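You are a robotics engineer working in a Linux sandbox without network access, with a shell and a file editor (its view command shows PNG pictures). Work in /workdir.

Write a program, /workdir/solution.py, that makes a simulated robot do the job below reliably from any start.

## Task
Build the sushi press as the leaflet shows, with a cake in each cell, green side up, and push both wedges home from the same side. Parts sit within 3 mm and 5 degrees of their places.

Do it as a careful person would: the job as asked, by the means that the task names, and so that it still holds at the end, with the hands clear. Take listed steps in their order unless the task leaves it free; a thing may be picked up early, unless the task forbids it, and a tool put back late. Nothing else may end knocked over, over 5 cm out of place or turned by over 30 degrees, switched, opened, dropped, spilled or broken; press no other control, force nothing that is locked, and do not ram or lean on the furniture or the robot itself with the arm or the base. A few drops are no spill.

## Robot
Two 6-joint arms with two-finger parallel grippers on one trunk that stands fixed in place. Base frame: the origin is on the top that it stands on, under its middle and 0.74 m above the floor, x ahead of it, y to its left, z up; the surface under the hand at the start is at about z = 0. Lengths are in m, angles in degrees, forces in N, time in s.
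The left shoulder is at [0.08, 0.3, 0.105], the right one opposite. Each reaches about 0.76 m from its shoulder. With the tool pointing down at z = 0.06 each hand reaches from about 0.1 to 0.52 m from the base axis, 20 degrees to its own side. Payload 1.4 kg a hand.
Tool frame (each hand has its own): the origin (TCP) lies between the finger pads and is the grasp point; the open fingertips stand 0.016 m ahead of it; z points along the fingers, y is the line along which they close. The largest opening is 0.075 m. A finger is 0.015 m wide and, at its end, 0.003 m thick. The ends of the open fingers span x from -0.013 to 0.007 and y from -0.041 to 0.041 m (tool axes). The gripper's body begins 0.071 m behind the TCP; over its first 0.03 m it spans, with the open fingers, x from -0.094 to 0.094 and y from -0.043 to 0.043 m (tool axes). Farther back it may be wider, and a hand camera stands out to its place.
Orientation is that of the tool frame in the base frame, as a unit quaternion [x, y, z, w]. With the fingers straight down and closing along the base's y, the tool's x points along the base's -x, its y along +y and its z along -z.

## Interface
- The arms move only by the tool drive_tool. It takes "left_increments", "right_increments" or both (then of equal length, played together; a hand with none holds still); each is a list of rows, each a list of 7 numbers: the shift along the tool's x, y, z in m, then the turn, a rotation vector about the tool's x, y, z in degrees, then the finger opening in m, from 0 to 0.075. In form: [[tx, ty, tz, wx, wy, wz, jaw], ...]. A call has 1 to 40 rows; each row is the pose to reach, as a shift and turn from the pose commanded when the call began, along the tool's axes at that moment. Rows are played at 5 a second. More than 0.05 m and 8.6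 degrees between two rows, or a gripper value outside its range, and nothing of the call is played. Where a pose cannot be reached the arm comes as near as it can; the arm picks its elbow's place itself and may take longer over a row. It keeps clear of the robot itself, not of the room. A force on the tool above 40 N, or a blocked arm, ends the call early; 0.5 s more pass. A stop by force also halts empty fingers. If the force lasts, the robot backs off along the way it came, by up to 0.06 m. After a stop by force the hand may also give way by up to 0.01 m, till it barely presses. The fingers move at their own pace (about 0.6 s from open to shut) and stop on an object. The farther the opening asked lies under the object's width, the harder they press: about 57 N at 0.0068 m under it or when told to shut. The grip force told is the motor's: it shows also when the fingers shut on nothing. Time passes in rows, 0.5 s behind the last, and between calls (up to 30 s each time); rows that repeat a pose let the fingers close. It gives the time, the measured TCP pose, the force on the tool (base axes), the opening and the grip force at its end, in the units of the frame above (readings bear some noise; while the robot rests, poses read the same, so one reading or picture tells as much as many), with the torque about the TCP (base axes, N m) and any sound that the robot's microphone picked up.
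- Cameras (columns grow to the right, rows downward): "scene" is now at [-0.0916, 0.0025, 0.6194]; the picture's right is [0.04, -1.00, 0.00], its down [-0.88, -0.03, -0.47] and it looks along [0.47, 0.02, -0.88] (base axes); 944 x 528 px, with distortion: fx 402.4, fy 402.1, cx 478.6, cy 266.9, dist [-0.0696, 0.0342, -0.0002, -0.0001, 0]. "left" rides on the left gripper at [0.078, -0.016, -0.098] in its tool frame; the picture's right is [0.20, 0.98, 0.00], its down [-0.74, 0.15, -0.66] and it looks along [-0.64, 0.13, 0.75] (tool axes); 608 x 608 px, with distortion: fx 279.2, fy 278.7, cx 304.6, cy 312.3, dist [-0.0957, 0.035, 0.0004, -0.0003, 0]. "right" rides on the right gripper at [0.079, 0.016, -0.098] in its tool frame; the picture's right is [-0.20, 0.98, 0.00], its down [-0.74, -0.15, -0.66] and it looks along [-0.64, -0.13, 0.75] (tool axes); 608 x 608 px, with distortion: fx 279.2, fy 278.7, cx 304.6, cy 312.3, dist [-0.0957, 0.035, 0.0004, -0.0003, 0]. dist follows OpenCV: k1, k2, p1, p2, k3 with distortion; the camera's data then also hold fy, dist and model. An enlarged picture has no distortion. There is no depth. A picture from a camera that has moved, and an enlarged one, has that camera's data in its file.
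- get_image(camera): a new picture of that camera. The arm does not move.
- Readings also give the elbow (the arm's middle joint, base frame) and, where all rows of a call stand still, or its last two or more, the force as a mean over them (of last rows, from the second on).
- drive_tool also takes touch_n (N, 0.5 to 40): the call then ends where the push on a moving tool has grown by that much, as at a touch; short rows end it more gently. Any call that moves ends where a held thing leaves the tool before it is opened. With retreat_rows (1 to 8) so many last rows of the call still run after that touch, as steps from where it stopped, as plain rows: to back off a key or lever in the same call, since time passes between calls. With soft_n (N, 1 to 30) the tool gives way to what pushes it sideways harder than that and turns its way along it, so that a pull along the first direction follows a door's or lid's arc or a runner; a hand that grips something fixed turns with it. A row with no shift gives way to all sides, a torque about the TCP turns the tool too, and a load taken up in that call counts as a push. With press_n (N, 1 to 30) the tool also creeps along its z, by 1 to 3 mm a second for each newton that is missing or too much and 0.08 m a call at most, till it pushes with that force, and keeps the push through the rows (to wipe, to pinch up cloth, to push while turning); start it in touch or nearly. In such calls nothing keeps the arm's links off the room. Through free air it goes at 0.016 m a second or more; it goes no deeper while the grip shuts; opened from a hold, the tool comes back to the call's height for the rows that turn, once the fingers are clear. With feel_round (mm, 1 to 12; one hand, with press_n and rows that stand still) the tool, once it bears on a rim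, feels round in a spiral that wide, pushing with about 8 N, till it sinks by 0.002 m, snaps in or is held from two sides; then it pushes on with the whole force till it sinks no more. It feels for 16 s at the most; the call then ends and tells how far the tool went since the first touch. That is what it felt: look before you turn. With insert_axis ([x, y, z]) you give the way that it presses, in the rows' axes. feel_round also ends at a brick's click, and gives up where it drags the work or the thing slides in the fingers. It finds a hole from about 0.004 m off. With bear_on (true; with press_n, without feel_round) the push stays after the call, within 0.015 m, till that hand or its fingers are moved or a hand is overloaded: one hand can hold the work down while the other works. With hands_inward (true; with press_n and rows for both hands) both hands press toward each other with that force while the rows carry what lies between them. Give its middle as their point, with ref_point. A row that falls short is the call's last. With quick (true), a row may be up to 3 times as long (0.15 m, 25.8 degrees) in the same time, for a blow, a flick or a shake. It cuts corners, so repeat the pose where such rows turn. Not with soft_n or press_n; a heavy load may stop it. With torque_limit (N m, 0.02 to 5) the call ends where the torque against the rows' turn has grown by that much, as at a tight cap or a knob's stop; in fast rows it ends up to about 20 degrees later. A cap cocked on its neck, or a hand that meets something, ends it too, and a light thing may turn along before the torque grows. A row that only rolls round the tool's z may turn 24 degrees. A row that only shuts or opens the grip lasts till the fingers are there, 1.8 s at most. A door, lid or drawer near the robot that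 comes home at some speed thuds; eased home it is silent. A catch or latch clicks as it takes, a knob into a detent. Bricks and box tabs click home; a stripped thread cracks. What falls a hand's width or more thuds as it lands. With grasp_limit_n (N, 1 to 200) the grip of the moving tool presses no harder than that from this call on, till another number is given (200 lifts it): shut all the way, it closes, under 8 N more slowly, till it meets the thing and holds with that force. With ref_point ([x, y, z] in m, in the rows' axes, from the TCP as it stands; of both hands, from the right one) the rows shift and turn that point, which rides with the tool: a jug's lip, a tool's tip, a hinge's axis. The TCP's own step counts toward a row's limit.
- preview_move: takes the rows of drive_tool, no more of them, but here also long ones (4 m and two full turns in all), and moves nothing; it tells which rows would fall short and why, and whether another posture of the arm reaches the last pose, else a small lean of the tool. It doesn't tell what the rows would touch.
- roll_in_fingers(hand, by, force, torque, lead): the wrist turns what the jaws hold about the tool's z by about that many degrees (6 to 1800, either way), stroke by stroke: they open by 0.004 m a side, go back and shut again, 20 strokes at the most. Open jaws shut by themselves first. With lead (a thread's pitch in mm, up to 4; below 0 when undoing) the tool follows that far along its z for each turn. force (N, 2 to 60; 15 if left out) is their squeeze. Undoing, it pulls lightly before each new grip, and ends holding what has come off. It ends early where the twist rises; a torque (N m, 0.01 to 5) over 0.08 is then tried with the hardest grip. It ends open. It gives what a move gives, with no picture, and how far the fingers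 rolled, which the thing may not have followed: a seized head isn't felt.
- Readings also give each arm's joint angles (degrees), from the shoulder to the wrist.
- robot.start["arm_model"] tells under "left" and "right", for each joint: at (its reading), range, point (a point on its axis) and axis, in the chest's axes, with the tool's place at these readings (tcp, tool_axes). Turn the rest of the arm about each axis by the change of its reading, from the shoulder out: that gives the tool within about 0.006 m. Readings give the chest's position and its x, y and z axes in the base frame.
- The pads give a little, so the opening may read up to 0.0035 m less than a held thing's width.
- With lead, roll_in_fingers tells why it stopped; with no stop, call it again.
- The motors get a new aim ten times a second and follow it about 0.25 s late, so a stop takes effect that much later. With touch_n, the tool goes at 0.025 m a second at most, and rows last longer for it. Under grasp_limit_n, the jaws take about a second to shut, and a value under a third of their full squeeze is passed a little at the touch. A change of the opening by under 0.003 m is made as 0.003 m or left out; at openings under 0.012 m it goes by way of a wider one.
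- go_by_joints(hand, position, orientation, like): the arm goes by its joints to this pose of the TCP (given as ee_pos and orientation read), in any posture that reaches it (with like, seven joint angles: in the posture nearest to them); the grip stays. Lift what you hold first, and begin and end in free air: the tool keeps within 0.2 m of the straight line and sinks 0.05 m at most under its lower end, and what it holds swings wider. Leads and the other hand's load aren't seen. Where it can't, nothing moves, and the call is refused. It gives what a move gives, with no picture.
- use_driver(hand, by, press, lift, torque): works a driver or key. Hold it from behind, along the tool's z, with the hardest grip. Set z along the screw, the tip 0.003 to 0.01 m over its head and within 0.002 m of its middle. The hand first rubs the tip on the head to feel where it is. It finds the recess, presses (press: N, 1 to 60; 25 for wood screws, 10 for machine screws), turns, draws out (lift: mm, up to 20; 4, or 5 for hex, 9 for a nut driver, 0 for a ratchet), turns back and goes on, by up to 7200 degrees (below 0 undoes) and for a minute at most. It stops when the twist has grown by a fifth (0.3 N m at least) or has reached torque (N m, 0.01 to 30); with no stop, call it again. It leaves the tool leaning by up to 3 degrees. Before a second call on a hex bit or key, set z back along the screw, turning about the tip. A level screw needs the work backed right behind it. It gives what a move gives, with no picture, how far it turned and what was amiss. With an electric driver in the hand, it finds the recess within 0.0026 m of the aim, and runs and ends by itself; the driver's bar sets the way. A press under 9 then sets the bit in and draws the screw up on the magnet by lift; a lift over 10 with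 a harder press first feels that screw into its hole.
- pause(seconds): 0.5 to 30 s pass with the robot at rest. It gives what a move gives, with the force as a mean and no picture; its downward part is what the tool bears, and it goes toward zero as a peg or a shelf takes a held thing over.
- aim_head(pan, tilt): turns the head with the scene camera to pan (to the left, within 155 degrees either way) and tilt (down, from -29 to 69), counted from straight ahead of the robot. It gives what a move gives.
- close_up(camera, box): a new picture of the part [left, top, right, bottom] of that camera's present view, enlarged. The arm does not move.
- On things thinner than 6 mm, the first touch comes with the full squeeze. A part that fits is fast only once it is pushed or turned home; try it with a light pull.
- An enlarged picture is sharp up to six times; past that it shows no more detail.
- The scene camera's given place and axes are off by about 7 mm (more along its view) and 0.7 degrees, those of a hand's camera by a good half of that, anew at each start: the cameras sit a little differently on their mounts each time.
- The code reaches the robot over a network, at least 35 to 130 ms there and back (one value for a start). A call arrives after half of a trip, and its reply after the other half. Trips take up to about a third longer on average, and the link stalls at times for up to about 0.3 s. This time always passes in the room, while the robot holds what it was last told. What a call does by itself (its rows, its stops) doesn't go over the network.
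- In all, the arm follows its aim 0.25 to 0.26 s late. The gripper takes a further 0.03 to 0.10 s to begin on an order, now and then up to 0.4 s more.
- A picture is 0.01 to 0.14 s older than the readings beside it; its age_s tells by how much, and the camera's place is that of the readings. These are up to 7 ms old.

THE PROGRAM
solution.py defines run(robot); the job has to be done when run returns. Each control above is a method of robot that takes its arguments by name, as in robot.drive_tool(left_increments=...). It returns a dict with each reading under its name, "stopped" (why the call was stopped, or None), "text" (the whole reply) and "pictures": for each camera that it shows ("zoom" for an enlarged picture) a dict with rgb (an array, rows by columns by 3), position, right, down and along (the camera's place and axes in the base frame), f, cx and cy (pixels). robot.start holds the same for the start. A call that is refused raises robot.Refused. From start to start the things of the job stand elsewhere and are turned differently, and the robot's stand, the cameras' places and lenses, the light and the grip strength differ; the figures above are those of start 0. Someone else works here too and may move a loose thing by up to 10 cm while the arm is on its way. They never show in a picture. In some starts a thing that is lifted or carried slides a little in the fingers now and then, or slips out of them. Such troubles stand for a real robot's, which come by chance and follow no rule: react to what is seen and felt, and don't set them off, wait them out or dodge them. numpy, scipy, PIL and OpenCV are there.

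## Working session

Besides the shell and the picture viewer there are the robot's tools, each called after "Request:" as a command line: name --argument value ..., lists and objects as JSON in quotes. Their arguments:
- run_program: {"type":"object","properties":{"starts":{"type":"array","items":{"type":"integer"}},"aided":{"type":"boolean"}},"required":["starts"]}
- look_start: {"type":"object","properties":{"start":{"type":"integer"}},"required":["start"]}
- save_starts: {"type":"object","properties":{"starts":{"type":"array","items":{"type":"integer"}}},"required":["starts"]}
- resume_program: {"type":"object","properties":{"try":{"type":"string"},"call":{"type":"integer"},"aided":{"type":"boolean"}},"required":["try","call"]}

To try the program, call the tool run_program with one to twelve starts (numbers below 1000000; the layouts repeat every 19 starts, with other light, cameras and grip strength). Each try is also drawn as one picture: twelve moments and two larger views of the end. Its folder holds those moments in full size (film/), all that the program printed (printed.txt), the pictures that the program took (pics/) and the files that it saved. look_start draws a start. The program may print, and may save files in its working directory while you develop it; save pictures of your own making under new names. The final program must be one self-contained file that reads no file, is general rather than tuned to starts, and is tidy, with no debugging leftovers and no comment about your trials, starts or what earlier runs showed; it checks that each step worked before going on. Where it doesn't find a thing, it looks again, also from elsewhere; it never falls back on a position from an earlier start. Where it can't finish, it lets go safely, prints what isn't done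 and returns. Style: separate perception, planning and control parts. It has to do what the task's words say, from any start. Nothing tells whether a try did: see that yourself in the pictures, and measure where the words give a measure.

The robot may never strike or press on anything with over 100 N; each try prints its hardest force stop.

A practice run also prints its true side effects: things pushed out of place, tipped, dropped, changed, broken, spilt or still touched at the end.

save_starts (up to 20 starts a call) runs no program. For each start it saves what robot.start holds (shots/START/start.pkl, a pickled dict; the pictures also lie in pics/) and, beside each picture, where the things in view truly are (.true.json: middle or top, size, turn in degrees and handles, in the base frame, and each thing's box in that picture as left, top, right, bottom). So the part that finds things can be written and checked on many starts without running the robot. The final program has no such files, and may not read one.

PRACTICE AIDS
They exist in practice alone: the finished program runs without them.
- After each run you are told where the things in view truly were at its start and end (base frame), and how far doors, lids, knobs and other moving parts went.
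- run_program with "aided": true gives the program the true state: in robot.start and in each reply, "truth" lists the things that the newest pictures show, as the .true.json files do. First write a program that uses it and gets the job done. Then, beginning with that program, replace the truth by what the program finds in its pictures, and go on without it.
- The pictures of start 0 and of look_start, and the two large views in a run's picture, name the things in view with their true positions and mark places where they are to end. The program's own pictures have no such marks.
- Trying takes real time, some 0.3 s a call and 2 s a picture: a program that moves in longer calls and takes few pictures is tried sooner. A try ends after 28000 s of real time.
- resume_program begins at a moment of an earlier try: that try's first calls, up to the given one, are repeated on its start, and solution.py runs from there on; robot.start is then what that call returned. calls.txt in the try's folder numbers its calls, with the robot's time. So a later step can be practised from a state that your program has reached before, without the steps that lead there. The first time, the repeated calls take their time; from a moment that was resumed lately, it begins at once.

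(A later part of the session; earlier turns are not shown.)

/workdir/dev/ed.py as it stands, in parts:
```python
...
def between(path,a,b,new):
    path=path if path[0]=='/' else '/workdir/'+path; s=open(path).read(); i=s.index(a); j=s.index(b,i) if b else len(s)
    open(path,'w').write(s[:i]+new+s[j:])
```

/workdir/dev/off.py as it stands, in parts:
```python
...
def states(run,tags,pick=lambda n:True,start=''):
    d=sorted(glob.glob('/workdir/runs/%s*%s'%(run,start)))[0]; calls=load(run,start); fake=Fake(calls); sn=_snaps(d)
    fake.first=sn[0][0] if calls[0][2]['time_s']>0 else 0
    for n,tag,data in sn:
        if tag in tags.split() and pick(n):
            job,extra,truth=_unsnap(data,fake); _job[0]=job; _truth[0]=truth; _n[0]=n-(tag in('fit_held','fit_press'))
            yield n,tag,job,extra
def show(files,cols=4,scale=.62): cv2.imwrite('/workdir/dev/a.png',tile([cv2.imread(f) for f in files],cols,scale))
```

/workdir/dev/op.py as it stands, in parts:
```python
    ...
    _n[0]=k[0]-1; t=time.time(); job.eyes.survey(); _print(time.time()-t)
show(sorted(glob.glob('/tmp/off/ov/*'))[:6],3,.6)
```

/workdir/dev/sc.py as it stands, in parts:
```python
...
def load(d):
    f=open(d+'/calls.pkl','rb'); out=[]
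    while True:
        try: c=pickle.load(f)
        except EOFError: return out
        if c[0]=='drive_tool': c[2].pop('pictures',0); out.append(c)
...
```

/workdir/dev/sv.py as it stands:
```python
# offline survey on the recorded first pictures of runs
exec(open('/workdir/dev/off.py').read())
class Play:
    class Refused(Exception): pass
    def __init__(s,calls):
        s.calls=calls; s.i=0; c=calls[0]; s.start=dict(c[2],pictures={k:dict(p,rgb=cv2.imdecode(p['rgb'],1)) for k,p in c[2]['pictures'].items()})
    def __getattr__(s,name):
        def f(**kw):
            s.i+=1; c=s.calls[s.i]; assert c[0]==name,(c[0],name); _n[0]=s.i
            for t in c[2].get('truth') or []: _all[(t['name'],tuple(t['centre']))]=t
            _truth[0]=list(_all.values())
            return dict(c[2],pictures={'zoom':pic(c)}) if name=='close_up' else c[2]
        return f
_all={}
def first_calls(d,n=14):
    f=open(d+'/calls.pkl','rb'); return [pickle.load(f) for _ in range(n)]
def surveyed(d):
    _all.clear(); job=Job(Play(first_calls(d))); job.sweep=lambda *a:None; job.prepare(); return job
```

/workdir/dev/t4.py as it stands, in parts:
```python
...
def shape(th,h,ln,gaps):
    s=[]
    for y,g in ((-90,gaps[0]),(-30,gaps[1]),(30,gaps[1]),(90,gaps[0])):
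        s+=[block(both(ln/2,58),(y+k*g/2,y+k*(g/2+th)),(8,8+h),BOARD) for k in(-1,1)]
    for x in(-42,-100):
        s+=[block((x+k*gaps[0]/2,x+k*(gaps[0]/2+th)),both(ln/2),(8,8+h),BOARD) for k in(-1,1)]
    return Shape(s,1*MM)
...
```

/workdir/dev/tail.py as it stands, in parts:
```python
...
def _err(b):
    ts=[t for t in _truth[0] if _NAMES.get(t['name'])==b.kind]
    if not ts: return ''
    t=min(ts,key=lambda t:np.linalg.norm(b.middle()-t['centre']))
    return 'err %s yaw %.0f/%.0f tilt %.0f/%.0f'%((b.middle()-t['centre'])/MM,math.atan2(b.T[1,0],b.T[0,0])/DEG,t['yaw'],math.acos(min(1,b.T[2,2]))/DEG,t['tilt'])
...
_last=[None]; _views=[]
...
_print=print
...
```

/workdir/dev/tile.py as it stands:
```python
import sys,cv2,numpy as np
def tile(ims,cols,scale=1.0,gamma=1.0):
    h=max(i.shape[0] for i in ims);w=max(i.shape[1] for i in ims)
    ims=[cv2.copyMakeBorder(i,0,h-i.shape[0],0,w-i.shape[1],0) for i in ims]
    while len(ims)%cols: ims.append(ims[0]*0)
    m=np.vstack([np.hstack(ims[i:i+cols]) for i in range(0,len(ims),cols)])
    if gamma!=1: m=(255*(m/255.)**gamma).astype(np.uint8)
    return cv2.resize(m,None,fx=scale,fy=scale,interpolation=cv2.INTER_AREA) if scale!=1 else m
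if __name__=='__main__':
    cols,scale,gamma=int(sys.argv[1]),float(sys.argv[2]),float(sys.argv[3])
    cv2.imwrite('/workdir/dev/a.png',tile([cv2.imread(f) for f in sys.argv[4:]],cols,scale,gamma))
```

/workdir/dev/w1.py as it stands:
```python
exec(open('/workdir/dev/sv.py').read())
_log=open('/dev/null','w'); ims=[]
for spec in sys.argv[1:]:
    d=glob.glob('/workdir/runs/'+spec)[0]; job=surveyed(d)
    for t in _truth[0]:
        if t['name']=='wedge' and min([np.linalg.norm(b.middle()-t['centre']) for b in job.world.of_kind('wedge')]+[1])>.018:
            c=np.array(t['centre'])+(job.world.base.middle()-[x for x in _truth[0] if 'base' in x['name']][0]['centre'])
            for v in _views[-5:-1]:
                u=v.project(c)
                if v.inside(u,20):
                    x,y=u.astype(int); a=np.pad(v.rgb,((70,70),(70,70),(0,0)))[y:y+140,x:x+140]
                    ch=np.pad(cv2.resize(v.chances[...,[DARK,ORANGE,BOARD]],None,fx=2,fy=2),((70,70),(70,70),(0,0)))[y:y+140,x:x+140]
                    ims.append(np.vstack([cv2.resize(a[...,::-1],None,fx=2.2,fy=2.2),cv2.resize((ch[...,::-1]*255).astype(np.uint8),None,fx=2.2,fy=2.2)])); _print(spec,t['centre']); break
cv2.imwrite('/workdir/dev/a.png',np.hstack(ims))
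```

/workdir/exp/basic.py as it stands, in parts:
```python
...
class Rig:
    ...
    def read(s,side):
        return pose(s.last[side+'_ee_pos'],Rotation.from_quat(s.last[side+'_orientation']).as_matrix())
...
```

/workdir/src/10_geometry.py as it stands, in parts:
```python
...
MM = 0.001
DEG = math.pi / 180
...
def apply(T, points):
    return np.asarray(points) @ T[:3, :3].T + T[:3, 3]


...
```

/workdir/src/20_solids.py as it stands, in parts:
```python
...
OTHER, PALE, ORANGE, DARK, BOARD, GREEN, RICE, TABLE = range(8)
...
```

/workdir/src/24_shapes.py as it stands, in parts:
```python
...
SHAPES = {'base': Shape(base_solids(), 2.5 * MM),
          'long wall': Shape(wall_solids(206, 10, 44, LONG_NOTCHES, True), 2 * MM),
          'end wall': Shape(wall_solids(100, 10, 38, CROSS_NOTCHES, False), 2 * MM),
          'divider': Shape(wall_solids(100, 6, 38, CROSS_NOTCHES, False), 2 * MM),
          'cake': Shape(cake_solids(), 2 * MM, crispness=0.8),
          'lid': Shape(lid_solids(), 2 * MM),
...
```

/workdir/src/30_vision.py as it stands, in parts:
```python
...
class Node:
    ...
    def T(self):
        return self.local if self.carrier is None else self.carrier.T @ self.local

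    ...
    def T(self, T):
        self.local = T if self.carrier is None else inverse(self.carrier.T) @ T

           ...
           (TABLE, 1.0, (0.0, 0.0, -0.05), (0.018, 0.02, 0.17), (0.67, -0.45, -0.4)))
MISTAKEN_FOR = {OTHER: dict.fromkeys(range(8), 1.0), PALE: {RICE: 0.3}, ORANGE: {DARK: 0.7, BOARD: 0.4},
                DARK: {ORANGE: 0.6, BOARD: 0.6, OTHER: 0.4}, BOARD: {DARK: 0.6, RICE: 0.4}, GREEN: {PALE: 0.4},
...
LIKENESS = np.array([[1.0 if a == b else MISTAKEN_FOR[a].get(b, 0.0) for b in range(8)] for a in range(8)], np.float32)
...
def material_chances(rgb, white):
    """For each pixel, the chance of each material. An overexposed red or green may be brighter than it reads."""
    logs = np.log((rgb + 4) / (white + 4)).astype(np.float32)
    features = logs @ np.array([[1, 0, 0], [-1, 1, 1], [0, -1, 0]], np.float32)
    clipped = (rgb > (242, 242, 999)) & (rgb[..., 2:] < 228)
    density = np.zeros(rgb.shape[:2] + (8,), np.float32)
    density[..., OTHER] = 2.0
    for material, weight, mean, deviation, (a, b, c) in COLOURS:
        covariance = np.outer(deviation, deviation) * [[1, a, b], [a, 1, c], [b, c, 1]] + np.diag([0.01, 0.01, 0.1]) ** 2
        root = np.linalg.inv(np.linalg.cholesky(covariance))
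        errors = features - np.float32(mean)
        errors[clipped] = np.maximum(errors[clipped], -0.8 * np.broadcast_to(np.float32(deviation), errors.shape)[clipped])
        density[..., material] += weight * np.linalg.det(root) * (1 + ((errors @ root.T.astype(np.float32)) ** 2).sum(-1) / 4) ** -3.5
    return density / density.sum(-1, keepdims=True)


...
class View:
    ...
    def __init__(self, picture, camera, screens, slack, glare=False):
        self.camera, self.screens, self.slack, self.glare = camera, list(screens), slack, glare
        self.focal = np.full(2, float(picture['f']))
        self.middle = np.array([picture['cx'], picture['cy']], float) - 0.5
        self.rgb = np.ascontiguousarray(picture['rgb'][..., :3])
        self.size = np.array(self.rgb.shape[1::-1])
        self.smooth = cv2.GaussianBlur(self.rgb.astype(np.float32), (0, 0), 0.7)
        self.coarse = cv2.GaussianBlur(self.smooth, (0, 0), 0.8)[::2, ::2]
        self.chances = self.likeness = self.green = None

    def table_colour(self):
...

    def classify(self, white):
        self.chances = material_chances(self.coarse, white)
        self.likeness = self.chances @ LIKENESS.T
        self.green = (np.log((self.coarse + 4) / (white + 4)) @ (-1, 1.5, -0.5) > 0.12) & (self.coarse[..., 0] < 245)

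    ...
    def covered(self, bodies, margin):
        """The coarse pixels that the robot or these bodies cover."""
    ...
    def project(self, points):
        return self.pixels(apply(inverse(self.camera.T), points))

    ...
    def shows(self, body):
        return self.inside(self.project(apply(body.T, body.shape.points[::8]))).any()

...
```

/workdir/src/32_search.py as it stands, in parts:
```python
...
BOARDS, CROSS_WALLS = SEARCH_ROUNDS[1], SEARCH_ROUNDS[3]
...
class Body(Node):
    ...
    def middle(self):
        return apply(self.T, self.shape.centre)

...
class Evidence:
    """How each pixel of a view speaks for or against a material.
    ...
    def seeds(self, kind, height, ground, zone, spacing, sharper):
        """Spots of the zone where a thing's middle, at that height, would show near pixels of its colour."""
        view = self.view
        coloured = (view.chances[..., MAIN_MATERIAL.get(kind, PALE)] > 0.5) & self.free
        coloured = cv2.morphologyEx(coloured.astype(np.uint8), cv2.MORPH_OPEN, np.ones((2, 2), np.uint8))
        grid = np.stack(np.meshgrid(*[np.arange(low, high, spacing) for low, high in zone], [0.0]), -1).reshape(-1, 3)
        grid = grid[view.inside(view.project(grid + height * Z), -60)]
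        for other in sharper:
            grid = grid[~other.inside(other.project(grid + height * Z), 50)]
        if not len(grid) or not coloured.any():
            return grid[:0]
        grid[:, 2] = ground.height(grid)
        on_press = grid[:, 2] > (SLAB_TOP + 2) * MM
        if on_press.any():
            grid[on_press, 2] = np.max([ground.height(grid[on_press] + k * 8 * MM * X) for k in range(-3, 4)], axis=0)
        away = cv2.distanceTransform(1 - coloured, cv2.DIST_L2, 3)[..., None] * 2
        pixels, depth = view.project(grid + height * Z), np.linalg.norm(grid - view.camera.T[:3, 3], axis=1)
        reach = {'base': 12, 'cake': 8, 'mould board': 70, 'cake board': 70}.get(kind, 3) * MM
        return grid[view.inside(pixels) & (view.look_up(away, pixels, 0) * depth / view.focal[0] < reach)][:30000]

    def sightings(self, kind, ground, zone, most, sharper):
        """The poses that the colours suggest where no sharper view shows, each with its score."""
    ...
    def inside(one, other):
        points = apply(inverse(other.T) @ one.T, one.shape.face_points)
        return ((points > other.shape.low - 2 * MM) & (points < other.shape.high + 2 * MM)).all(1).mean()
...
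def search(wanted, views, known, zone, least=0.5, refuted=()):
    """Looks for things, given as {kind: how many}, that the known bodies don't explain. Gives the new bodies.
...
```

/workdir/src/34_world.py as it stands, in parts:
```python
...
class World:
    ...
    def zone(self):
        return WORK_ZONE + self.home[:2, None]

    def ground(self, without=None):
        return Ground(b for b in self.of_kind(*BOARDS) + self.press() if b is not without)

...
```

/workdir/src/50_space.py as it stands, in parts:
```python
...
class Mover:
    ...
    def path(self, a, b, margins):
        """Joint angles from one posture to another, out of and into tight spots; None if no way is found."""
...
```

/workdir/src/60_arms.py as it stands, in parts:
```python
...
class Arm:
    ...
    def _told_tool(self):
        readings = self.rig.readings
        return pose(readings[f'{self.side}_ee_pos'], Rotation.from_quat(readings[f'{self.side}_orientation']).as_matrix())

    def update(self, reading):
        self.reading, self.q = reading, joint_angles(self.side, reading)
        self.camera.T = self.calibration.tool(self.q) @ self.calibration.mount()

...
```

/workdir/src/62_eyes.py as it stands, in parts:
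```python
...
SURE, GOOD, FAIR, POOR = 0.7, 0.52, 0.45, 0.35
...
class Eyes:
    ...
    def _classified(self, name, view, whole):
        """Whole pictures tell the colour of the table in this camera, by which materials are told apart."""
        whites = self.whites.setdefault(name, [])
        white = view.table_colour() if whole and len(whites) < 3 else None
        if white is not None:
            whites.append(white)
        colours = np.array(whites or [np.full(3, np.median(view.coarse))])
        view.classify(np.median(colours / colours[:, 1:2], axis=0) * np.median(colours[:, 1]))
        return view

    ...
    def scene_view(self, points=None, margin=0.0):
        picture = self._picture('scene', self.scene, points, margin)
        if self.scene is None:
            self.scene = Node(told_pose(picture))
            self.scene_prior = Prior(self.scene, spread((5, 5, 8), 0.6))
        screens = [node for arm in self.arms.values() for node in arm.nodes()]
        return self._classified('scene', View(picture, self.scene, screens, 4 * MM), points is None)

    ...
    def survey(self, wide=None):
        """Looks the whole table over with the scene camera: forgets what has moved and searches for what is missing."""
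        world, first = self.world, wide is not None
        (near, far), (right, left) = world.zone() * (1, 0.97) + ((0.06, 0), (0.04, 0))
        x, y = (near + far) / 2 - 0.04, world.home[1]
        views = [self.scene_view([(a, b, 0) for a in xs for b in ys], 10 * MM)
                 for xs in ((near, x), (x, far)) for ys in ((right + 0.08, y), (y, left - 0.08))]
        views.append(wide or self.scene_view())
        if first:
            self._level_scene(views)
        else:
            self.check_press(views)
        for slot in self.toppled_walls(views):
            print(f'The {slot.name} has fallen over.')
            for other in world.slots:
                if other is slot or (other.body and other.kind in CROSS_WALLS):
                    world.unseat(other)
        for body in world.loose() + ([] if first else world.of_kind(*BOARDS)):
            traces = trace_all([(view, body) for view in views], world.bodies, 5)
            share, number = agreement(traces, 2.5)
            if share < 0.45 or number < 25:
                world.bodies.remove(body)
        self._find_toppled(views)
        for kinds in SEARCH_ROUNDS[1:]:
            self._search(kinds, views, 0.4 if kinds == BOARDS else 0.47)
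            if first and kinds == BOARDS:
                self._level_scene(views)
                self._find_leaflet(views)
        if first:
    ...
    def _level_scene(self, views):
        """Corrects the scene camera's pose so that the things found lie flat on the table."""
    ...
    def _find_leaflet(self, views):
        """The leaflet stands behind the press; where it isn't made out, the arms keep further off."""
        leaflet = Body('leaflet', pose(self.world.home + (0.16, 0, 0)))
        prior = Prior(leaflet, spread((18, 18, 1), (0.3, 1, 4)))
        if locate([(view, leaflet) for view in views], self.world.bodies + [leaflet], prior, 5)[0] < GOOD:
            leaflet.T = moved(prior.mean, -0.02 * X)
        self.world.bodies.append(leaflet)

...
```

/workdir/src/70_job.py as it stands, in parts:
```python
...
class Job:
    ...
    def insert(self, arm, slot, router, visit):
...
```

View /workdir/dev/a.png

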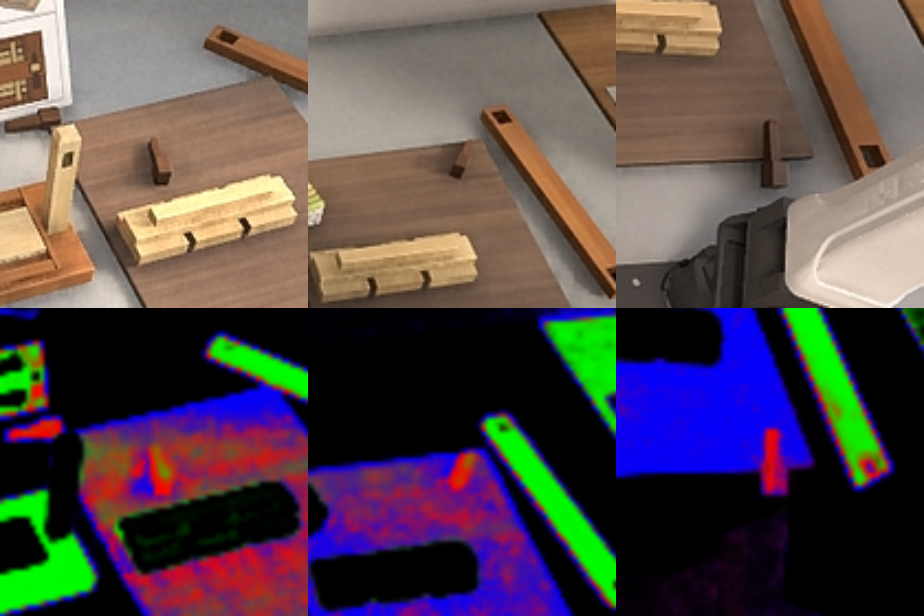

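```bash
cd /workdir && sed -n 128,455p src/30_vision.py
```

```text
    def inside(self, pixels, border=3):
        return ((pixels > border) & (pixels < self.size - 1 - border)).all(-1)

    def shows(self, body):
        return self.inside(self.project(apply(body.T, body.shape.points[::8]))).any()

    def rays(self, pixels):
        flat = (np.asarray(pixels, float) - self.middle) / self.focal
        return np.concatenate([flat, np.ones_like(flat[..., :1])], -1) @ self.camera.T[:3, :3].T

    def on_level(self, pixels, height):
        rays, eye = self.rays(pixels), self.camera.T[:3, 3]
        return eye + rays * ((height - eye[2]) / np.minimum(rays[..., 2:], -1e-3))

    def unhidden(self, points, bodies):
        eye = self.camera.T[:3, 3]
        seen = in_sight(eye, points, bodies, -0.1 * MM)
        seen[seen] = in_sight(eye, points[seen], self.screens, self.slack)
        return seen

    def materials_toward(self, points, bodies):
        """The material of the first body that each ray through the points meets."""
        nearest, materials = np.full(len(points), np.inf), np.full(len(points), TABLE)
        for body in in_the_way(bodies, self.camera.T[:3, 3], points):
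            share, which = body.shape.entry(body.T, self.camera.T[:3, 3], points)
            materials = np.where(share < nearest, body.shape.materials[which], materials)
            nearest = np.minimum(share, nearest)
        return materials

    def green_match(self, bodies):
        """How much of the green that the picture or the bodies show is common to both."""
        rows, columns = np.nonzero(~self.covered([], 0.0)[::3, ::3])
        pixels = 6.0 * np.c_[columns, rows]
        expected = self.materials_toward(self.camera.T[:3, 3] + self.rays(pixels), bodies) == GREEN
        seen = self.green[3 * rows, 3 * columns]
        return (expected & seen).sum() / ((expected | seen).sum() + 1)

    def grain_of(self, cake):
        """The points of a cake's rice that show here, in its own frame, and the pattern of its grains at them."""
        rows, columns = np.nonzero(~self.covered([], 2 * MM)[::2, ::2])
        eye, rays = self.camera.T[:3, 3], self.rays(4.0 * np.c_[columns, rows])
        reach, which = cake.shape.entry(cake.T, eye, eye + rays)
        rice = np.isfinite(reach) & (cake.shape.materials[which] == RICE)
        points = apply(inverse(cake.T), eye + rays[rice] * reach[rice, None])
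        return (points, self._grains(cake, points, np.zeros((1, 2)))[0]) if rice.sum() > 100 else None

    def grain_match(self, cake):
        """How well the grains once seen on a cake show again at its pose, give or take a millimetre."""
        if cake.grain is None:
            return 0.0
        points, pattern = cake.grain
        return float((self._grains(cake, points, np.array(list(itertools.product(np.arange(-2, 3) / 2, repeat=2)))) @ pattern).max())

    def _grains(self, cake, points, shifts):
        grey, scale = np.log(self.smooth.mean(-1) + 4), self.focal[0] * MM / np.linalg.norm(cake.middle() - self.camera.T[:3, 3])
        fine, broad = (cv2.GaussianBlur(grey, (0, 0), width * scale) for width in (0.4, 1.3))
        patterns = np.tanh(sample(fine - broad, self.project(apply(cake.T, points)) + scale * shifts[:, None]) / 0.04)
        patterns -= patterns.mean(1, keepdims=True)
        return patterns / (np.linalg.norm(patterns, axis=1, keepdims=True) + 1e-6)


def in_the_way(nodes, eye, points):
    """The nodes that the rays from the eye through the points may meet."""
    if not len(points) or not nodes:
        return []
    rays = (points - eye) / np.linalg.norm(points - eye, axis=1, keepdims=True)
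    centres = np.array([apply(node.T, node.shape.centre) for node in nodes]) - eye
    reach = np.array([node.shape.radius for node in nodes]) + 6 * MM
    met = (centres ** 2).sum(1) - np.maximum((rays @ centres.T).max(0), 0) ** 2 < reach ** 2
    return [node for node, near in zip(nodes, met) if near]


def in_sight(eye, points, nodes, grow):
    """Which points the nodes, grown by that much, leave in sight of the eye."""
    seen = np.ones(len(points), bool)
    for node in in_the_way(nodes, eye, points):
        seen[seen] = node.shape.entry(node.T, eye, points[seen], grow)[0] > 1
    return seen


def sample(image, pixels):
    grid = pixels.reshape(len(pixels), -1, 2).astype(np.float32)
    values = cv2.remap(image, grid, None, cv2.INTER_LINEAR, borderMode=cv2.BORDER_REPLICATE)
    return values.reshape(*pixels.shape[:-1], *image.shape[2:])


EDGE_RADIUS = 0.6 * MM


class Trace:
    """The visible edge points of one body in one view, and the picture's edges near them."""

    def __init__(self, view, body, bodies, most=700):
        self.view, self.body = view, body
        shape, T = body.shape, inverse(view.camera.T) @ body.T
        local = apply(T, shape.points)
        rays = local / np.linalg.norm(local, axis=1, keepdims=True)
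        facing = -np.einsum('nki,ni->nk', shape.normals @ T[:3, :3].T, rays)
        end_on = np.abs(((shape.tangents @ T[:3, :3].T) * rays).sum(1)) > 0.97
        shown = (facing.max(1) > 0) & ~end_on & ~(shape.blunt & (facing.min(1) > 0))
        keep = np.nonzero((local[:, 2] > NEAREST) & view.inside(view.pixels(local)) & shown)[0]
        keep = keep[::max(1, len(keep) // (2 * most))]
        keep = keep[view.unhidden(apply(body.T, shape.points[keep]), bodies)]
        self.index = keep[::max(1, round(len(keep) / most))]
        self.facing = facing[self.index]
        self.points = self._rounded(rays[self.index] @ T[:3, :3])
        self.grain = float(np.clip(0.35 * MM * view.focal[0] / np.median(local[:, 2]), 1.0, 2.5))
        if len(self.index):
            self._expect(bodies)

    def _rounded(self, rays):
        """Where the edges show, as they are a little rounded: outlines where the rays graze them, creases midway."""
        shape = self.body.shape
        normals, tangents = shape.normals[self.index], shape.tangents[self.index]
        outward, grazed = normals.sum(1), np.cross(tangents, rays)
        shown = np.where(self.facing.min(1, keepdims=True) < 0, grazed * (grazed * outward).sum(1, keepdims=True), outward)
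        shown /= np.linalg.norm(shown, axis=1, keepdims=True) + 1e-12
        axis = outward / np.maximum(1 + (normals[:, 0] * normals[:, 1]).sum(1, keepdims=True), 0.5)
        return shape.points[self.index] + EDGE_RADIUS * shape.convex[self.index, None] * (shown - axis)

    def _frame(self):
        """Each point's pixel, the edge's direction there and its pixels to the mm."""
        view, T = self.view, inverse(self.view.camera.T) @ self.body.T
        origin = view.pixels(apply(T, self.points))
        along = view.pixels(apply(T, self.points + MM * self.body.shape.tangents[self.index])) - origin
        scale = np.linalg.norm(along, axis=1, keepdims=True)
        return origin, along / scale, scale

    def _expect(self, bodies):
        """What should show on the inner and on the outer side of each point."""
        view, shape, rows = self.view, self.body.shape, np.arange(len(self.index))
        origin, along, _ = self._frame()
        front, across = self.facing.argmax(1), along[:, ::-1] * (1, -1)
        inward = view.project(apply(self.body.T, self.points + MM * shape.flanks[self.index, front])) - origin
        self.inward = np.sign((inward * across).sum(1))
        self.inner = shape.flank_materials[self.index][rows, front]
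        beside = view.camera.T[:3, 3] + view.rays(origin - 3 * self.inward[:, None] * across)
        self.alike = view.materials_toward(beside, bodies) == self.inner

    def _colour_weights(self, grid):
        """How well the colours on both sides of each place across the edge suit it."""
        step, material = 3 * self.inward[:, None, None] * self.across[:, None], self.inner[:, None]
        inner = self.view.look_up(self.view.likeness, grid + step, material)
        outer = np.where(self.alike[:, None], self.view.look_up(self.view.likeness, grid - step, material),
                         1 - 0.85 * self.view.look_up(self.view.chances, grid - step, material))
        least = 0.15 + self.view.glare * GLOSS[material]
        return least + (1 - least) * inner * outer

    def measure(self, reach):
        """Looks across each edge point, that many pixels both ways."""
        view = self.view
        self.origin, along, scale = self._frame()
        self.across = along[:, ::-1] * (1, -1)
        steps = np.arange(-reach - 2, reach + 3)
        grid = self.origin[:, None] + steps[:, None] * self.across[:, None]
        aside = (np.clip(0.8 * scale, 1.0, 3.0) * along)[:, None]
        rows = [sample(view.smooth, grid + k * aside) for k in (-1, 0, 1)]
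        profile = sum(rows) / 3
        slope = np.linalg.norm(profile[:, 2:] - profile[:, :-2], axis=2) / 2
        drift = np.linalg.norm(rows[2] - rows[0], axis=2)[:, 1:-1] / (2 * np.linalg.norm(aside, axis=2))
        contrast = np.maximum(slope - drift, 0) / (profile[:, 1:-1].mean(2) + 40)
        before, here, after = slope[:, :-2], slope[:, 1:-1], slope[:, 2:]
        strength = np.where((here >= before) & (here > after), contrast[:, 1:-1], 0)
        self.strength = strength ** 2 / (strength ** 2 + 0.025 ** 2) * self._colour_weights(grid[:, 2:-2])
        self.offsets = steps[2:-2] + np.clip((after - before) / np.maximum(2 * (2 * here - before - after), 1e-6), -0.5, 0.5)
        best = np.argsort(-self.strength, axis=1)[:, :6]
        self.peak_strength = np.take_along_axis(self.strength, best, 1)
        self.peak_offsets = np.take_along_axis(self.offsets, best, 1)

    def linearise(self):
        """How far each point has moved across its edge, and how that changes with the pose of each node concerned."""
        view, body = self.view, self.body
        T = inverse(view.camera.T) @ body.T
        local = apply(T, self.points)
        gone = ((view.pixels(local) - self.origin) * self.across).sum(1)
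        g = self.across * view.focal / local[:, 2:]
        g = np.c_[g, -(g * local[:, :2]).sum(1) / local[:, 2]]
        h = g @ T[:3, :3]
        slopes = {body: np.c_[h, np.cross(self.points, h)], view.camera: -np.c_[g, np.cross(local, g)]}
        if body.carrier is not None:
            slopes[body.carrier] = slopes.get(body.carrier, 0) + slopes[body] @ adjoint(inverse(body.local))
        return gone, slopes

    def weights(self):
        """What each point counts. The edges of a cake's stalks may show one upon another, and then count once."""
        if self.body.kind != 'cake':
            return np.ones(len(self.index))
        spacing = 2 * np.median(self._frame()[2])
        return 1 / np.maximum(1 - np.linalg.norm(self.origin[:, None] - self.origin, axis=2) / spacing, 0).sum(1)

    def pull(self, gone, width):
        """The offset to the likely edge of each point, and how far it is to be trusted."""
        gaps = self.peak_offsets - gone[:, None]
        weights = self.peak_strength * np.exp(-0.5 * (gaps / (width * self.grain)) ** 2)
        total = weights.sum(1)
        return (weights * gaps).sum(1) / np.maximum(total, 1e-9), total / (total + 0.15), weights.max(1)


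def spread(shifts, turns, about=None):
    """The covariance of a pose from deviations (mm, degrees) along and round the axes of a frame given in its own."""
    C = np.diag(np.r_[np.broadcast_to(shifts, 3) * MM, np.broadcast_to(turns, 3) * DEG] ** 2)
    return C if about is None else adjoint(about) @ C @ adjoint(about).T


def adjoint(T):
    A = np.kron(np.eye(2), T[:3, :3])
    A[:3, 3:] = skew(T[:3, 3]) @ T[:3, :3]
    return A


class Prior:
    """What is known of a node's pose beforehand."""

    def __init__(self, node, covariance, mean=None):
        self.node, self.covariance, self.weight = node, covariance, np.linalg.inv(covariance)
        self.mean = node.T if mean is None else mean

    def error(self):
        return to_twist(inverse(self.mean) @ self.node.T)

    def cost(self):
        return float(self.error() @ self.weight @ self.error())


def noise(trace):
    """The deviation of one edge point in pixels, widened because neighbours err alike."""
    depth = np.linalg.norm(trace.view.camera.T[:3, 3] - trace.body.T[:3, 3])
    return (1.2 + 0.4 * MM * trace.view.focal[0] / max(depth, 0.1)) * max(1.0, len(trace.index) / 150) ** 0.5


def adjust(traces, priors, widths):
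    """Moves the nodes that have a prior till the edges fit; gives each node's covariance."""
    span = {prior.node: slice(6 * i, 6 * i + 6) for i, prior in enumerate(priors)}
    for width in widths:
        A, b = np.zeros((6 * len(span),) * 2), np.zeros(6 * len(span))
        for trace in traces:
            gone, slopes = trace.linearise()
            gap, trust, _ = trace.pull(gone, width)
            for node in span.keys() & slopes.keys():
                weighted = slopes[node].T * trust / (noise(trace) ** 2 + width ** 2)
                b[span[node]] += weighted @ gap
                for other in span.keys() & slopes.keys():
                    A[span[node], span[other]] += weighted @ slopes[other]
        for prior in priors:
            A[span[prior.node], span[prior.node]] += prior.weight
            b[span[prior.node]] -= prior.weight @ prior.error()
        step = np.linalg.solve(A, b)
        for node, part in span.items():
            node.T = node.T @ from_twist(step[part])
    C = np.linalg.inv(A)
    return {node: C[part, part] for node, part in span.items()}


def trace_all(pairs, bodies, reach, most=700):
    traces = [Trace(view, body, bodies, most) for view, body in pairs if view.shows(body)]
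    traces = [trace for trace in traces if len(trace.index) >= 6]
    for trace in traces:
        trace.measure(round(reach * trace.grain))
    return traces


def agreement(traces, width=1.2):
    """The share of the edge points that lie on an edge of the picture, and their number."""
    if not traces:
        return 0.0, 0
    hits = np.concatenate([trace.pull(trace.linearise()[0], width)[2] / trace.body.shape.crispness for trace in traces])
    weights = np.concatenate([trace.weights() for trace in traces])
    return float(hits @ weights / weights.sum()), round(weights.sum())


def support(share, number):
    """How many more edge points agree than would by chance. This tells poses apart that have most edges in common."""
    return (share - 0.3) * number


def refine(pairs, bodies, priors, reach=6):
    """Fits from a good start. Pairs are (view, body); bodies are all that may hide others."""
    traces = trace_all(pairs, bodies, reach)
    covariances = adjust(traces, priors, [reach / 2, reach / 3, 1.5, 1.5, 1.2, 1.2, 1.0, 1.0])
    return traces, covariances


def proposals(pairs, bodies, prior, count):
    """The likeliest distinct poses of one node within its prior."""
    node, root = prior.node, np.linalg.cholesky(prior.covariance)
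    traces = trace_all(pairs, bodies, 1, max(60, 360 // len(pairs)))
    if not traces:
        return [node.T]
    J = np.vstack([trace.linearise()[1][node] for trace in traces]) @ root
    reach = int(np.clip(2.8 * np.percentile(np.linalg.norm(J, axis=1), 80), 6, 90))
    for trace in traces:
        trace.measure(reach)
    strength = np.vstack([t.strength for t in traces])
    padded, rows = np.pad(strength, ((0, 0), (1, 1))), np.arange(len(J))
    rng = np.random.default_rng(0)
    draws = rng.normal(size=(2500, 6)) * rng.uniform(0.3, 1.4, (2500, 1))
    width = max(reach / 12, 1.5)
    while True:
        field = ndimage.grey_dilation(padded, structure=-0.35 * (np.arange(-int(2 * width), int(2 * width) + 1)[None] / width) ** 2)
        field = np.maximum(field, 0).astype(np.float32)
        columns = np.clip(np.rint(draws @ J.T).astype(int) + reach + 1, 0, 2 * reach + 2)
        score = field[rows, columns].mean(1) - 0.003 * (draws ** 2).sum(1)
        kept = []
        for i in np.argsort(-score)[:400]:
            if all(np.abs(J[::7] @ (draws[i] - k)).mean() > max(0.6 * width, 1.5) for k in kept):
                kept.append(draws[i])
            if len(kept) == 16:
                break
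        if width <= 1.5:
            return [node.T @ from_twist(root @ k) for k in kept[:count]]
        jitter = np.linalg.cholesky(np.linalg.inv(J.T @ J / len(J) / (0.5 * width) ** 2 + 6 * np.eye(6)))
        draws = np.repeat(kept, 80, 0)
        draws += rng.normal(size=draws.shape) @ jitter.T * rng.uniform(0, 1.3, (len(draws), 1))
        width = max(width / 1.7, 1.5)


def locate(pairs, bodies, prior, count=3):
    """Finds one node within its prior; gives the agreement, the number of edge points and the covariance."""
    node, results = prior.node, []
    for T in proposals(pairs, bodies, prior, count):
        node.T = T
        refine(pairs, bodies, [prior], 7)
        traces, covariances = refine(pairs, bodies, [prior], 4)
        share, number = agreement(traces)
        results.append((share - 0.002 * prior.cost(), share, number, covariances[node], node.T))
    _, share, number, covariance, node.T = max(results, key=lambda r: r[0])
    return share, number, covariance
```

```bash
cd /workdir && cat > dev/w2.py <<'E'
# replay of a later survey/sweep from the snapshot before it
exec(open('/workdir/dev/off.py').read())
_log=open('/dev/null','w')
calls=load('051','41')
for n,tag,job,extra in states('051','find_again',lambda n:n==368,start='41'):
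    w=job.world; w.bodies.remove(extra[1]); e=job.eyes
    for k in range(370,380):
        if calls[k][0]=='close_up': break
        job.rig.readings.update(calls[k][2])
    for a in job.arms.values(): a.update(a._told_tool())
    _n[0]=k-1; pts=[[0.3,0,0]]; views=[e.scene_view(pts) for _ in range(5)]
    _rate=rate
    def rate(body,*a,**k):
        r=_rate(body,*a,**k); _print('  rate',body.middle()/MM,body.T[2,:3].round(1),'yaw %.0f'%(math.atan2(body.T[1,2],body.T[0,2])/DEG),'a %.2f q %.2f sc %.2f'%(body.agreement,body.quality,a[3])); return r
    for v in views:
        ev=Evidence(v,[b for b in w.bodies if b.kind not in BOARDS],False)
        _print([(round(s,2),(apply(T,SHAPES['cake'].centre)/MM).round().tolist(),T[2,:3].round().tolist()) for s,k,T in ev.sightings('cake',w.ground(),w.zone(),4,[])][:6])
    _print(search({'cake':1},views,w.bodies,w.zone(),.47))
    v=[v for v in views if v.inside(v.project(np.array([.172,-.045,.02])),30)][0]; x,y=v.project(np.array([.172,-.045,.02])).astype(int)
    a=v.rgb[y-70:y+70,x-70:x+70]; ch=cv2.resize(v.chances[...,[RICE,GREEN,PALE]],None,fx=2,fy=2)[y-70:y+70,x-70:x+70]
    cv2.imwrite('/workdir/dev/a.png',cv2.resize(np.hstack([a[...,::-1],(ch[...,::-1]*255).astype(np.uint8)]),None,fx=3.5,fy=3.5))
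E
python3 dev/w2.py 2>&1 | cut -c1-400 | tail -30
```

```text
[(0.19, [178.0, -51.0, 15.0], [0.0, 0.0, 1.0]), (0.62, [169.0, -55.0, 25.0], [0.0, 1.0, 0.0]), (0.52, [164.0, -31.0, 25.0], [0.0, 1.0, 0.0]), (0.58, [160.0, -46.0, 25.0], [0.0, 1.0, 0.0]), (0.5, [179.0, -32.0, 25.0], [0.0, 1.0, 0.0]), (0.53, [174.0, -62.0, 22.0], [-1.0, 0.0, 0.0])]
[]
[]
[]
[(0.21, [176.0, -51.0, 15.0], [0.0, 0.0, 1.0]), (0.61, [172.0, -53.0, 25.0], [0.0, 1.0, 0.0]), (0.47, [176.0, -42.0, 25.0], [0.0, 1.0, 0.0]), (0.53, [175.0, -62.0, 22.0], [-1.0, 0.0, 0.0]), (0.53, [175.0, -62.0, 22.0], [-1.0, 0.0, 0.0]), (0.47, [181.0, -63.0, 22.0], [-1.0, 0.0, 0.0])]
  rate [170.3 -40.4  14.7] [-0. -0. -1.] yaw -111 a 0.23 q 0.33 sc 0.67
  rate [172.3 -43.8  14.8] [-0. -0. -1.] yaw 111 a 0.32 q 0.40 sc 0.67
  rate [181.6 -52.5  14.8] [-0.  0. -1.] yaw -127 a 0.12 q 0.24 sc 0.63
  rate [183.  -53.9  14.9] [-0.  0. -1.] yaw 113 a 0.12 q 0.24 sc 0.63
  rate [188.  -49.4  14.8] [ 0. -0. -1.] yaw 89 a 0.30 q 0.37 sc 0.63
  rate [184.6 -50.4  14.8] [-0. -0. -1.] yaw 76 a 0.33 q 0.40 sc 0.63
  rate [170.9 -56.5  24.6] [0. 1. 0.] yaw 68 a 0.24 q 0.33 sc 0.62
  rate [174.5 -58.2  22.4] [ 1. -0.  0.] yaw 69 a 0.24 q 0.33 sc 0.62
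  rate [163.5 -41.6  24.7] [-0.  1. -0.] yaw 20 a 0.20 q 0.28 sc 0.58
  rate [169.4 -43.2  22.4] [ 1.  0. -0.] yaw 14 a 0.22 q 0.30 sc 0.58
  rate [172.5 -43.8  22.4] [-1.  0.  0.] yaw 8 a 0.24 q 0.31 sc 0.56
  rate [171.9 -41.1  24.6] [0. 1. 0.] yaw 3 a 0.25 q 0.32 sc 0.56
  rate [188.4 -66.6  14.8] [-0.  0. -1.] yaw -111 a 0.10 q 0.20 sc 0.53
  rate [164.6 -33.3  24.6] [-0.  1.  0.] yaw -90 a 0.16 q 0.25 sc 0.52
[]
```

View /workdir/dev/a.png

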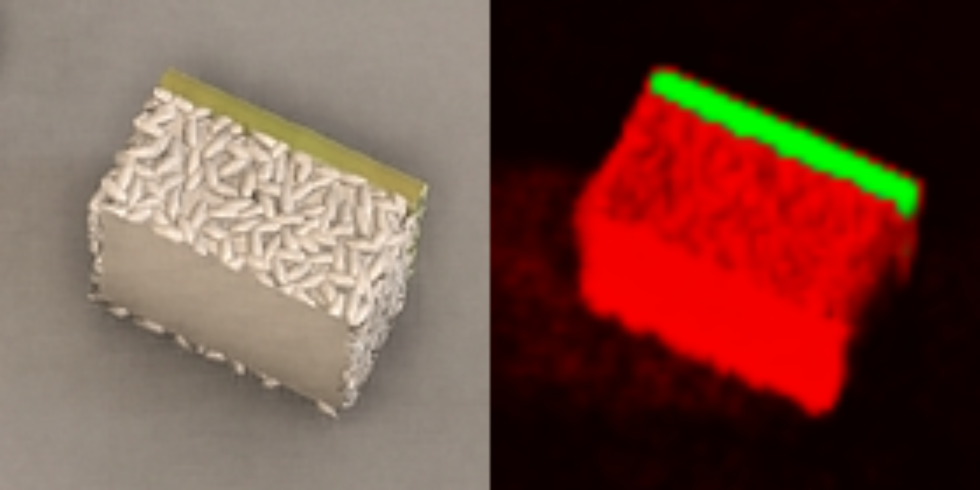

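```bash
cd /workdir && python3 - <<'E'
import sys; sys.path.insert(0,'dev'); from ed import *
sub('src/32_search.py',"{'base': 12, 'cake': 8,","{'base': 12, 'cake': 22,")
sub('src/30_vision.py',
"""        self.chances = self.likeness = self.green = None
""","""        self.white = self.chances = self.likeness = self.green = None
""",
"""    def classify(self, white):
        self.chances = material_chances(self.coarse, white)
        self.likeness = self.chances @ LIKENESS.T
""","""    def classify(self, white, bodies):
        \"\"\"Tells the materials by their colour against the table's. On a board, dark wood is told by the board's own colour.\"\"\"
        self.white, self.chances = white, material_chances(self.coarse, white)
        boards = [body for body in bodies if body.kind in BOARDS and self.shows(body)]
        hidden = boards and self.covered([body for body in bodies if body.kind not in BOARDS], 2 * MM)
        for board in boards:
            area = self.covered([board], 0.0) & ~self.covered([], 0.0)
            if (area & ~hidden).sum() > 500:
                own = material_chances(self.coarse[area], np.median(self.coarse[area & ~hidden], axis=0) / BOARD_TINT)
                brown, dark = self.chances[area][:, [BOARD, DARK]].sum(1), own[:, DARK] / (own[:, DARK] + own[:, BOARD])
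                self.chances[area, BOARD], self.chances[area, DARK] = brown * (1 - dark), brown * dark
        self.likeness = self.chances @ LIKENESS.T
""",
"""MISTAKEN_FOR = {OTHER""","""BOARD_TINT = np.exp(np.array([0.18, 0, -0.14]) - 0.61)
MISTAKEN_FOR = {OTHER""",
"    density = np.zeros(rgb.shape[:2] + (8,), np.float32)","    density = np.zeros(rgb.shape[:-1] + (8,), np.float32)")
sub('src/62_eyes.py',
"np.median(colours[:, 1]))\n","np.median(colours[:, 1]), self.world.bodies)\n",
"""                self._level_scene(views)
                self._find_leaflet(views)
""","""                self._level_scene(views)
                self._find_leaflet(views)
                for view in views:
                    view.classify(view.white, world.bodies)
""",
"if share < 0.45 or number < 25:","if share < FAIR and number >= 25:")
E
python3 dev/w2.py 2>&1 | cut -c1-300 | tail -12; python3 dev/w1.py 051_start48 051_start46 051_start41 2>&1 | tail -4; grep -n "def shows" -A3 src/30_vision.py
```

```text
  rate [169.2 -47.8  24.6] [0. 1. 0.] yaw -31 a 0.46 q 0.53 sc 0.79
  rate [169.4 -47.8  24.6] [0. 1. 0.] yaw -31 a 0.45 q 0.50 sc 0.72
  rate [172.2 -46.5  22.4] [ 1. -0.  0.] yaw -30 a 0.70 q 0.68 sc 0.72
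  rate [180.9 -46.4  14.9] [-0.  0. -1.] yaw -68 a 0.30 q 0.39 sc 0.69
  rate [177.2 -48.1  14.8] [ 0. -0. -1.] yaw 21 a 0.37 q 0.43 sc 0.69
  rate [177.6 -40.7  14.8] [-0.  0. -1.] yaw -135 a 0.18 q 0.30 sc 0.69
  rate [175.1 -40.2  14.8] [ 0.  0. -1.] yaw -97 a 0.21 q 0.32 sc 0.69
  rate [182.2 -47.3  14.8] [ 0.  0. -1.] yaw -62 a 0.14 q 0.25 sc 0.63
  rate [181.2 -42.1  14.7] [ 0.  0. -1.] yaw -79 a 0.17 q 0.28 sc 0.63
  rate [161.6 -50.1  24.5] [-0.  1. -0.] yaw 60 a 0.23 q 0.32 sc 0.60
  rate [161.5 -51.9  22.3] [ 1. -0.  0.] yaw 65 a 0.25 q 0.33 sc 0.60
[<__main__.Body object at 0x7faa3c3235f0>]
051_start41 [0.178, -0.391, 0.018]
141:    def shows(self, body):
142-        return self.inside(self.project(apply(body.T, body.shape.points[::8]))).any()
143-
144-    def rays(self, pixels):
```

```bash
cd /workdir && python3 - <<'E'
import sys; sys.path.insert(0,'dev'); from ed import *
between('src/30_vision.py',"        boards = [body for body in bodies if body.kind in BOARDS and self.shows","        self.likeness = self.chances @",
"""        parts = [body for body in bodies if body.kind not in BOARDS]
        for board in (body for body in bodies if body.kind in BOARDS):
            area = self.covered([board], 0.0) & ~self.covered([], 0.0)
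            bare = self.coarse[area & ~self.covered(parts, 2 * MM)] if area.any() else []
            if len(bare) > 500:
                own = material_chances(self.coarse[area], np.median(bare, axis=0) / BOARD_TINT)
                brown, dark = self.chances[area][:, [BOARD, DARK]].sum(1), own[:, DARK] / (own[:, DARK] + own[:, BOARD])
                self.chances[area, BOARD], self.chances[area, DARK] = brown * (1 - dark), brown * dark
""")
E
cat > dev/w3.py <<'E'
exec(open('/workdir/dev/sv.py').read())
_log=open('/dev/null','w'); K=sys.argv[2].replace('_',' ')
_rate=rate
def rate(body,*a,**k):
    m=body.middle(); r=_rate(body,*a,**k)
    if body.kind==K: _print('  rate',m/MM,body.middle()/MM,body.T[2,:3].round(1),'a %.2f q %.2f sc %.2f'%(body.agreement,body.quality,a[3]),_last[0],_err(body))
    return r
job=surveyed(glob.glob('/workdir/runs/'+sys.argv[1])[0])
show(sorted(glob.glob('/tmp/off/ov/*'))[-5:],2,.8)
E
python3 dev/w3.py 051_start41 wedge 2>&1 | cut -c1-200 | tail -14
```

```text
  rate [231.  324.5  18. ] [226.7 323.2  18.7] [ 0.3 -0.1  0.9] a 0.34 q 0.34 sc 0.36 0.34/552 err [-22.3 305.2   8.7] yaw 4/-72 tilt 21/0
  rate [425.3 403.2  18. ] [420.5 399.1  17.6] [0. 0. 1.] a 0.15 q 0.19 sc 0.35 0.15/468 err [171.5 381.1   7.6] yaw -79/-72 tilt 1/0
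  rate [234.4 338.7  14.9] [232.8 334.   16.5] [-1.   0.1  0.1] a 0.29 q 0.30 sc 0.35 0.29/550 err [-16.2 316.    6.5] yaw 31/-72 tilt 82/0
  rate [403.2 388.   38. ] [402.9 387.7  38. ] [ 0.  1. -0.] a 0.07 q 0.14 sc 0.35 0.07/624 err [153.9 369.7  28. ] yaw 138/-72 tilt 91/0
  rate [413.1 396.9  18. ] [419.1 391.7  18. ] [0. 0. 1.] a 0.12 q 0.17 sc 0.34 0.12/560 err [170.1 373.7   8. ] yaw -134/-72 tilt 2/0
  rate [416.7 400.6  18. ] [418.4 395.8  17.9] [0. 0. 1.] a 0.17 q 0.21 sc 0.34 0.17/544 err [169.4 377.8   7.9] yaw 75/-72 tilt 1/0
  rate [408.7 396.2  14.9] [408.5 393.8  14.8] [-1.  -0.2 -0. ] a 0.27 q 0.28 sc 0.33 0.27/540 err [159.5 375.8   4.8] yaw 177/-72 tilt 92/0
  rate [417.3 409.1  14.9] [413.7 412.   14.8] [ 1.  0. -0.] a 0.14 q 0.18 sc 0.33 0.14/520 err [164.7 394.    4.8] yaw 80/-72 tilt 91/0
  rate [287.5 601.7   9.9] [288.6 597.5   9.9] [ 0.1  0.  -1. ] a 0.13 q 0.18 sc 0.32 0.13/617 err [ 39.6 579.5  -0.1] yaw -17/-72 tilt 171/0
  rate [233.9 320.9  14.9] [232.  324.5  18. ] [-1.  -0.   0.2] a 0.31 q 0.31 sc 0.32 0.31/564 err [-17.  306.5   8. ] yaw -7/-72 tilt 78/0
  rate [230.7 256.    6.9] [232.3 256.1   7.3] [-1.  -0.  -0.2] a 0.21 q 0.24 sc 0.31 0.21/496 err [-16.7 238.1  -2.7] yaw -7/-72 tilt 101/0
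  rate [231.1 231.3   6.9] [232.4 232.    8.4] [ 1.  -0.  -0.2] a 0.24 q 0.25 sc 0.31 0.24/452 err [-16.6 214.   -1.6] yaw -168/-72 tilt 104/0
  rate [360.8 598.4   9.9] [361.2 597.9  10. ] [ 0.  0. -1.] a 0.07 q 0.12 sc 0.30 0.07/516 err [112.2 579.9  -0. ] yaw -16/-72 tilt 177/0
  rate [406.  390.1  38. ] [407.  389.   38.1] [-0.1  1.  -0. ] a 0.14 q 0.18 sc 0.30 0.14/580 err [158.  371.   28.1] yaw 80/-72 tilt 92/0
```

```bash
cd /workdir && python3 dev/w3.py 051_start41 wedge 2>&1 | cut -c1-170 | head -8; python3 dev/tile.py 1 0.9 1 $(ls /tmp/off/ov/* | head -1)
```

```text
  rate [242.7  16.9   9.9] [242.8  16.    9.9] [-0. -0. -1.] a 0.62 q 0.65 sc 0.77 0.62/775 err [-6.2 -2.  -0.1] yaw 109/-72 tilt 178/0
  rate [242.8  16.    9.9] [242.   18.7   6.9] [ 1.  -0.1 -0.1] a 0.43 q 0.51 sc 0.77 0.43/736 err [-7.   0.7 -3.1] yaw 54/-72 tilt 94/0
  rate [242.8  16.    9.9] [244.3  13.1   6.8] [-1.  -0.1  0. ] a 0.41 q 0.49 sc 0.77 0.41/704 err [-4.7 -4.9 -3.2] yaw -150/-72 tilt 89/0
  rate [244.9  15.9   9.9] [243.2  15.5   9.9] [-0.  0.  1.] a 0.73 q 0.72 sc 0.71 0.73/769 err [-5.8 -2.5 -0.1] yaw -72/-72 tilt 0/0
  rate [243.2  15.5   9.9] [244.6  12.7   6.8] [-1.  -0.1  0.1] a 0.42 q 0.49 sc 0.71 0.42/659 err [-4.4 -5.3 -3.2] yaw -118/-72 tilt 85/0
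  rate [243.2  15.5   9.9] [242.1  18.9   6.8] [ 1.  -0.1 -0. ] a 0.45 q 0.51 sc 0.71 0.45/734 err [-6.9  0.9 -3.2] yaw 34/-72 tilt 91/0
  rate [222.7   7.9  30. ] [219.9   7.5  30. ] [0.  1.  0.1] a 0.42 q 0.47 sc 0.63 0.42/971 err [-29.1 -10.5  20. ] yaw 15/-72 tilt 86/0
  rate [219.9   7.5  30. ] [223.   11.3  30.3] [-0.1  1.   0. ] a 0.47 q 0.51 sc 0.63 0.47/1005 err [-26.   -6.7  20.3] yaw 102/-72 tilt 89/0
```

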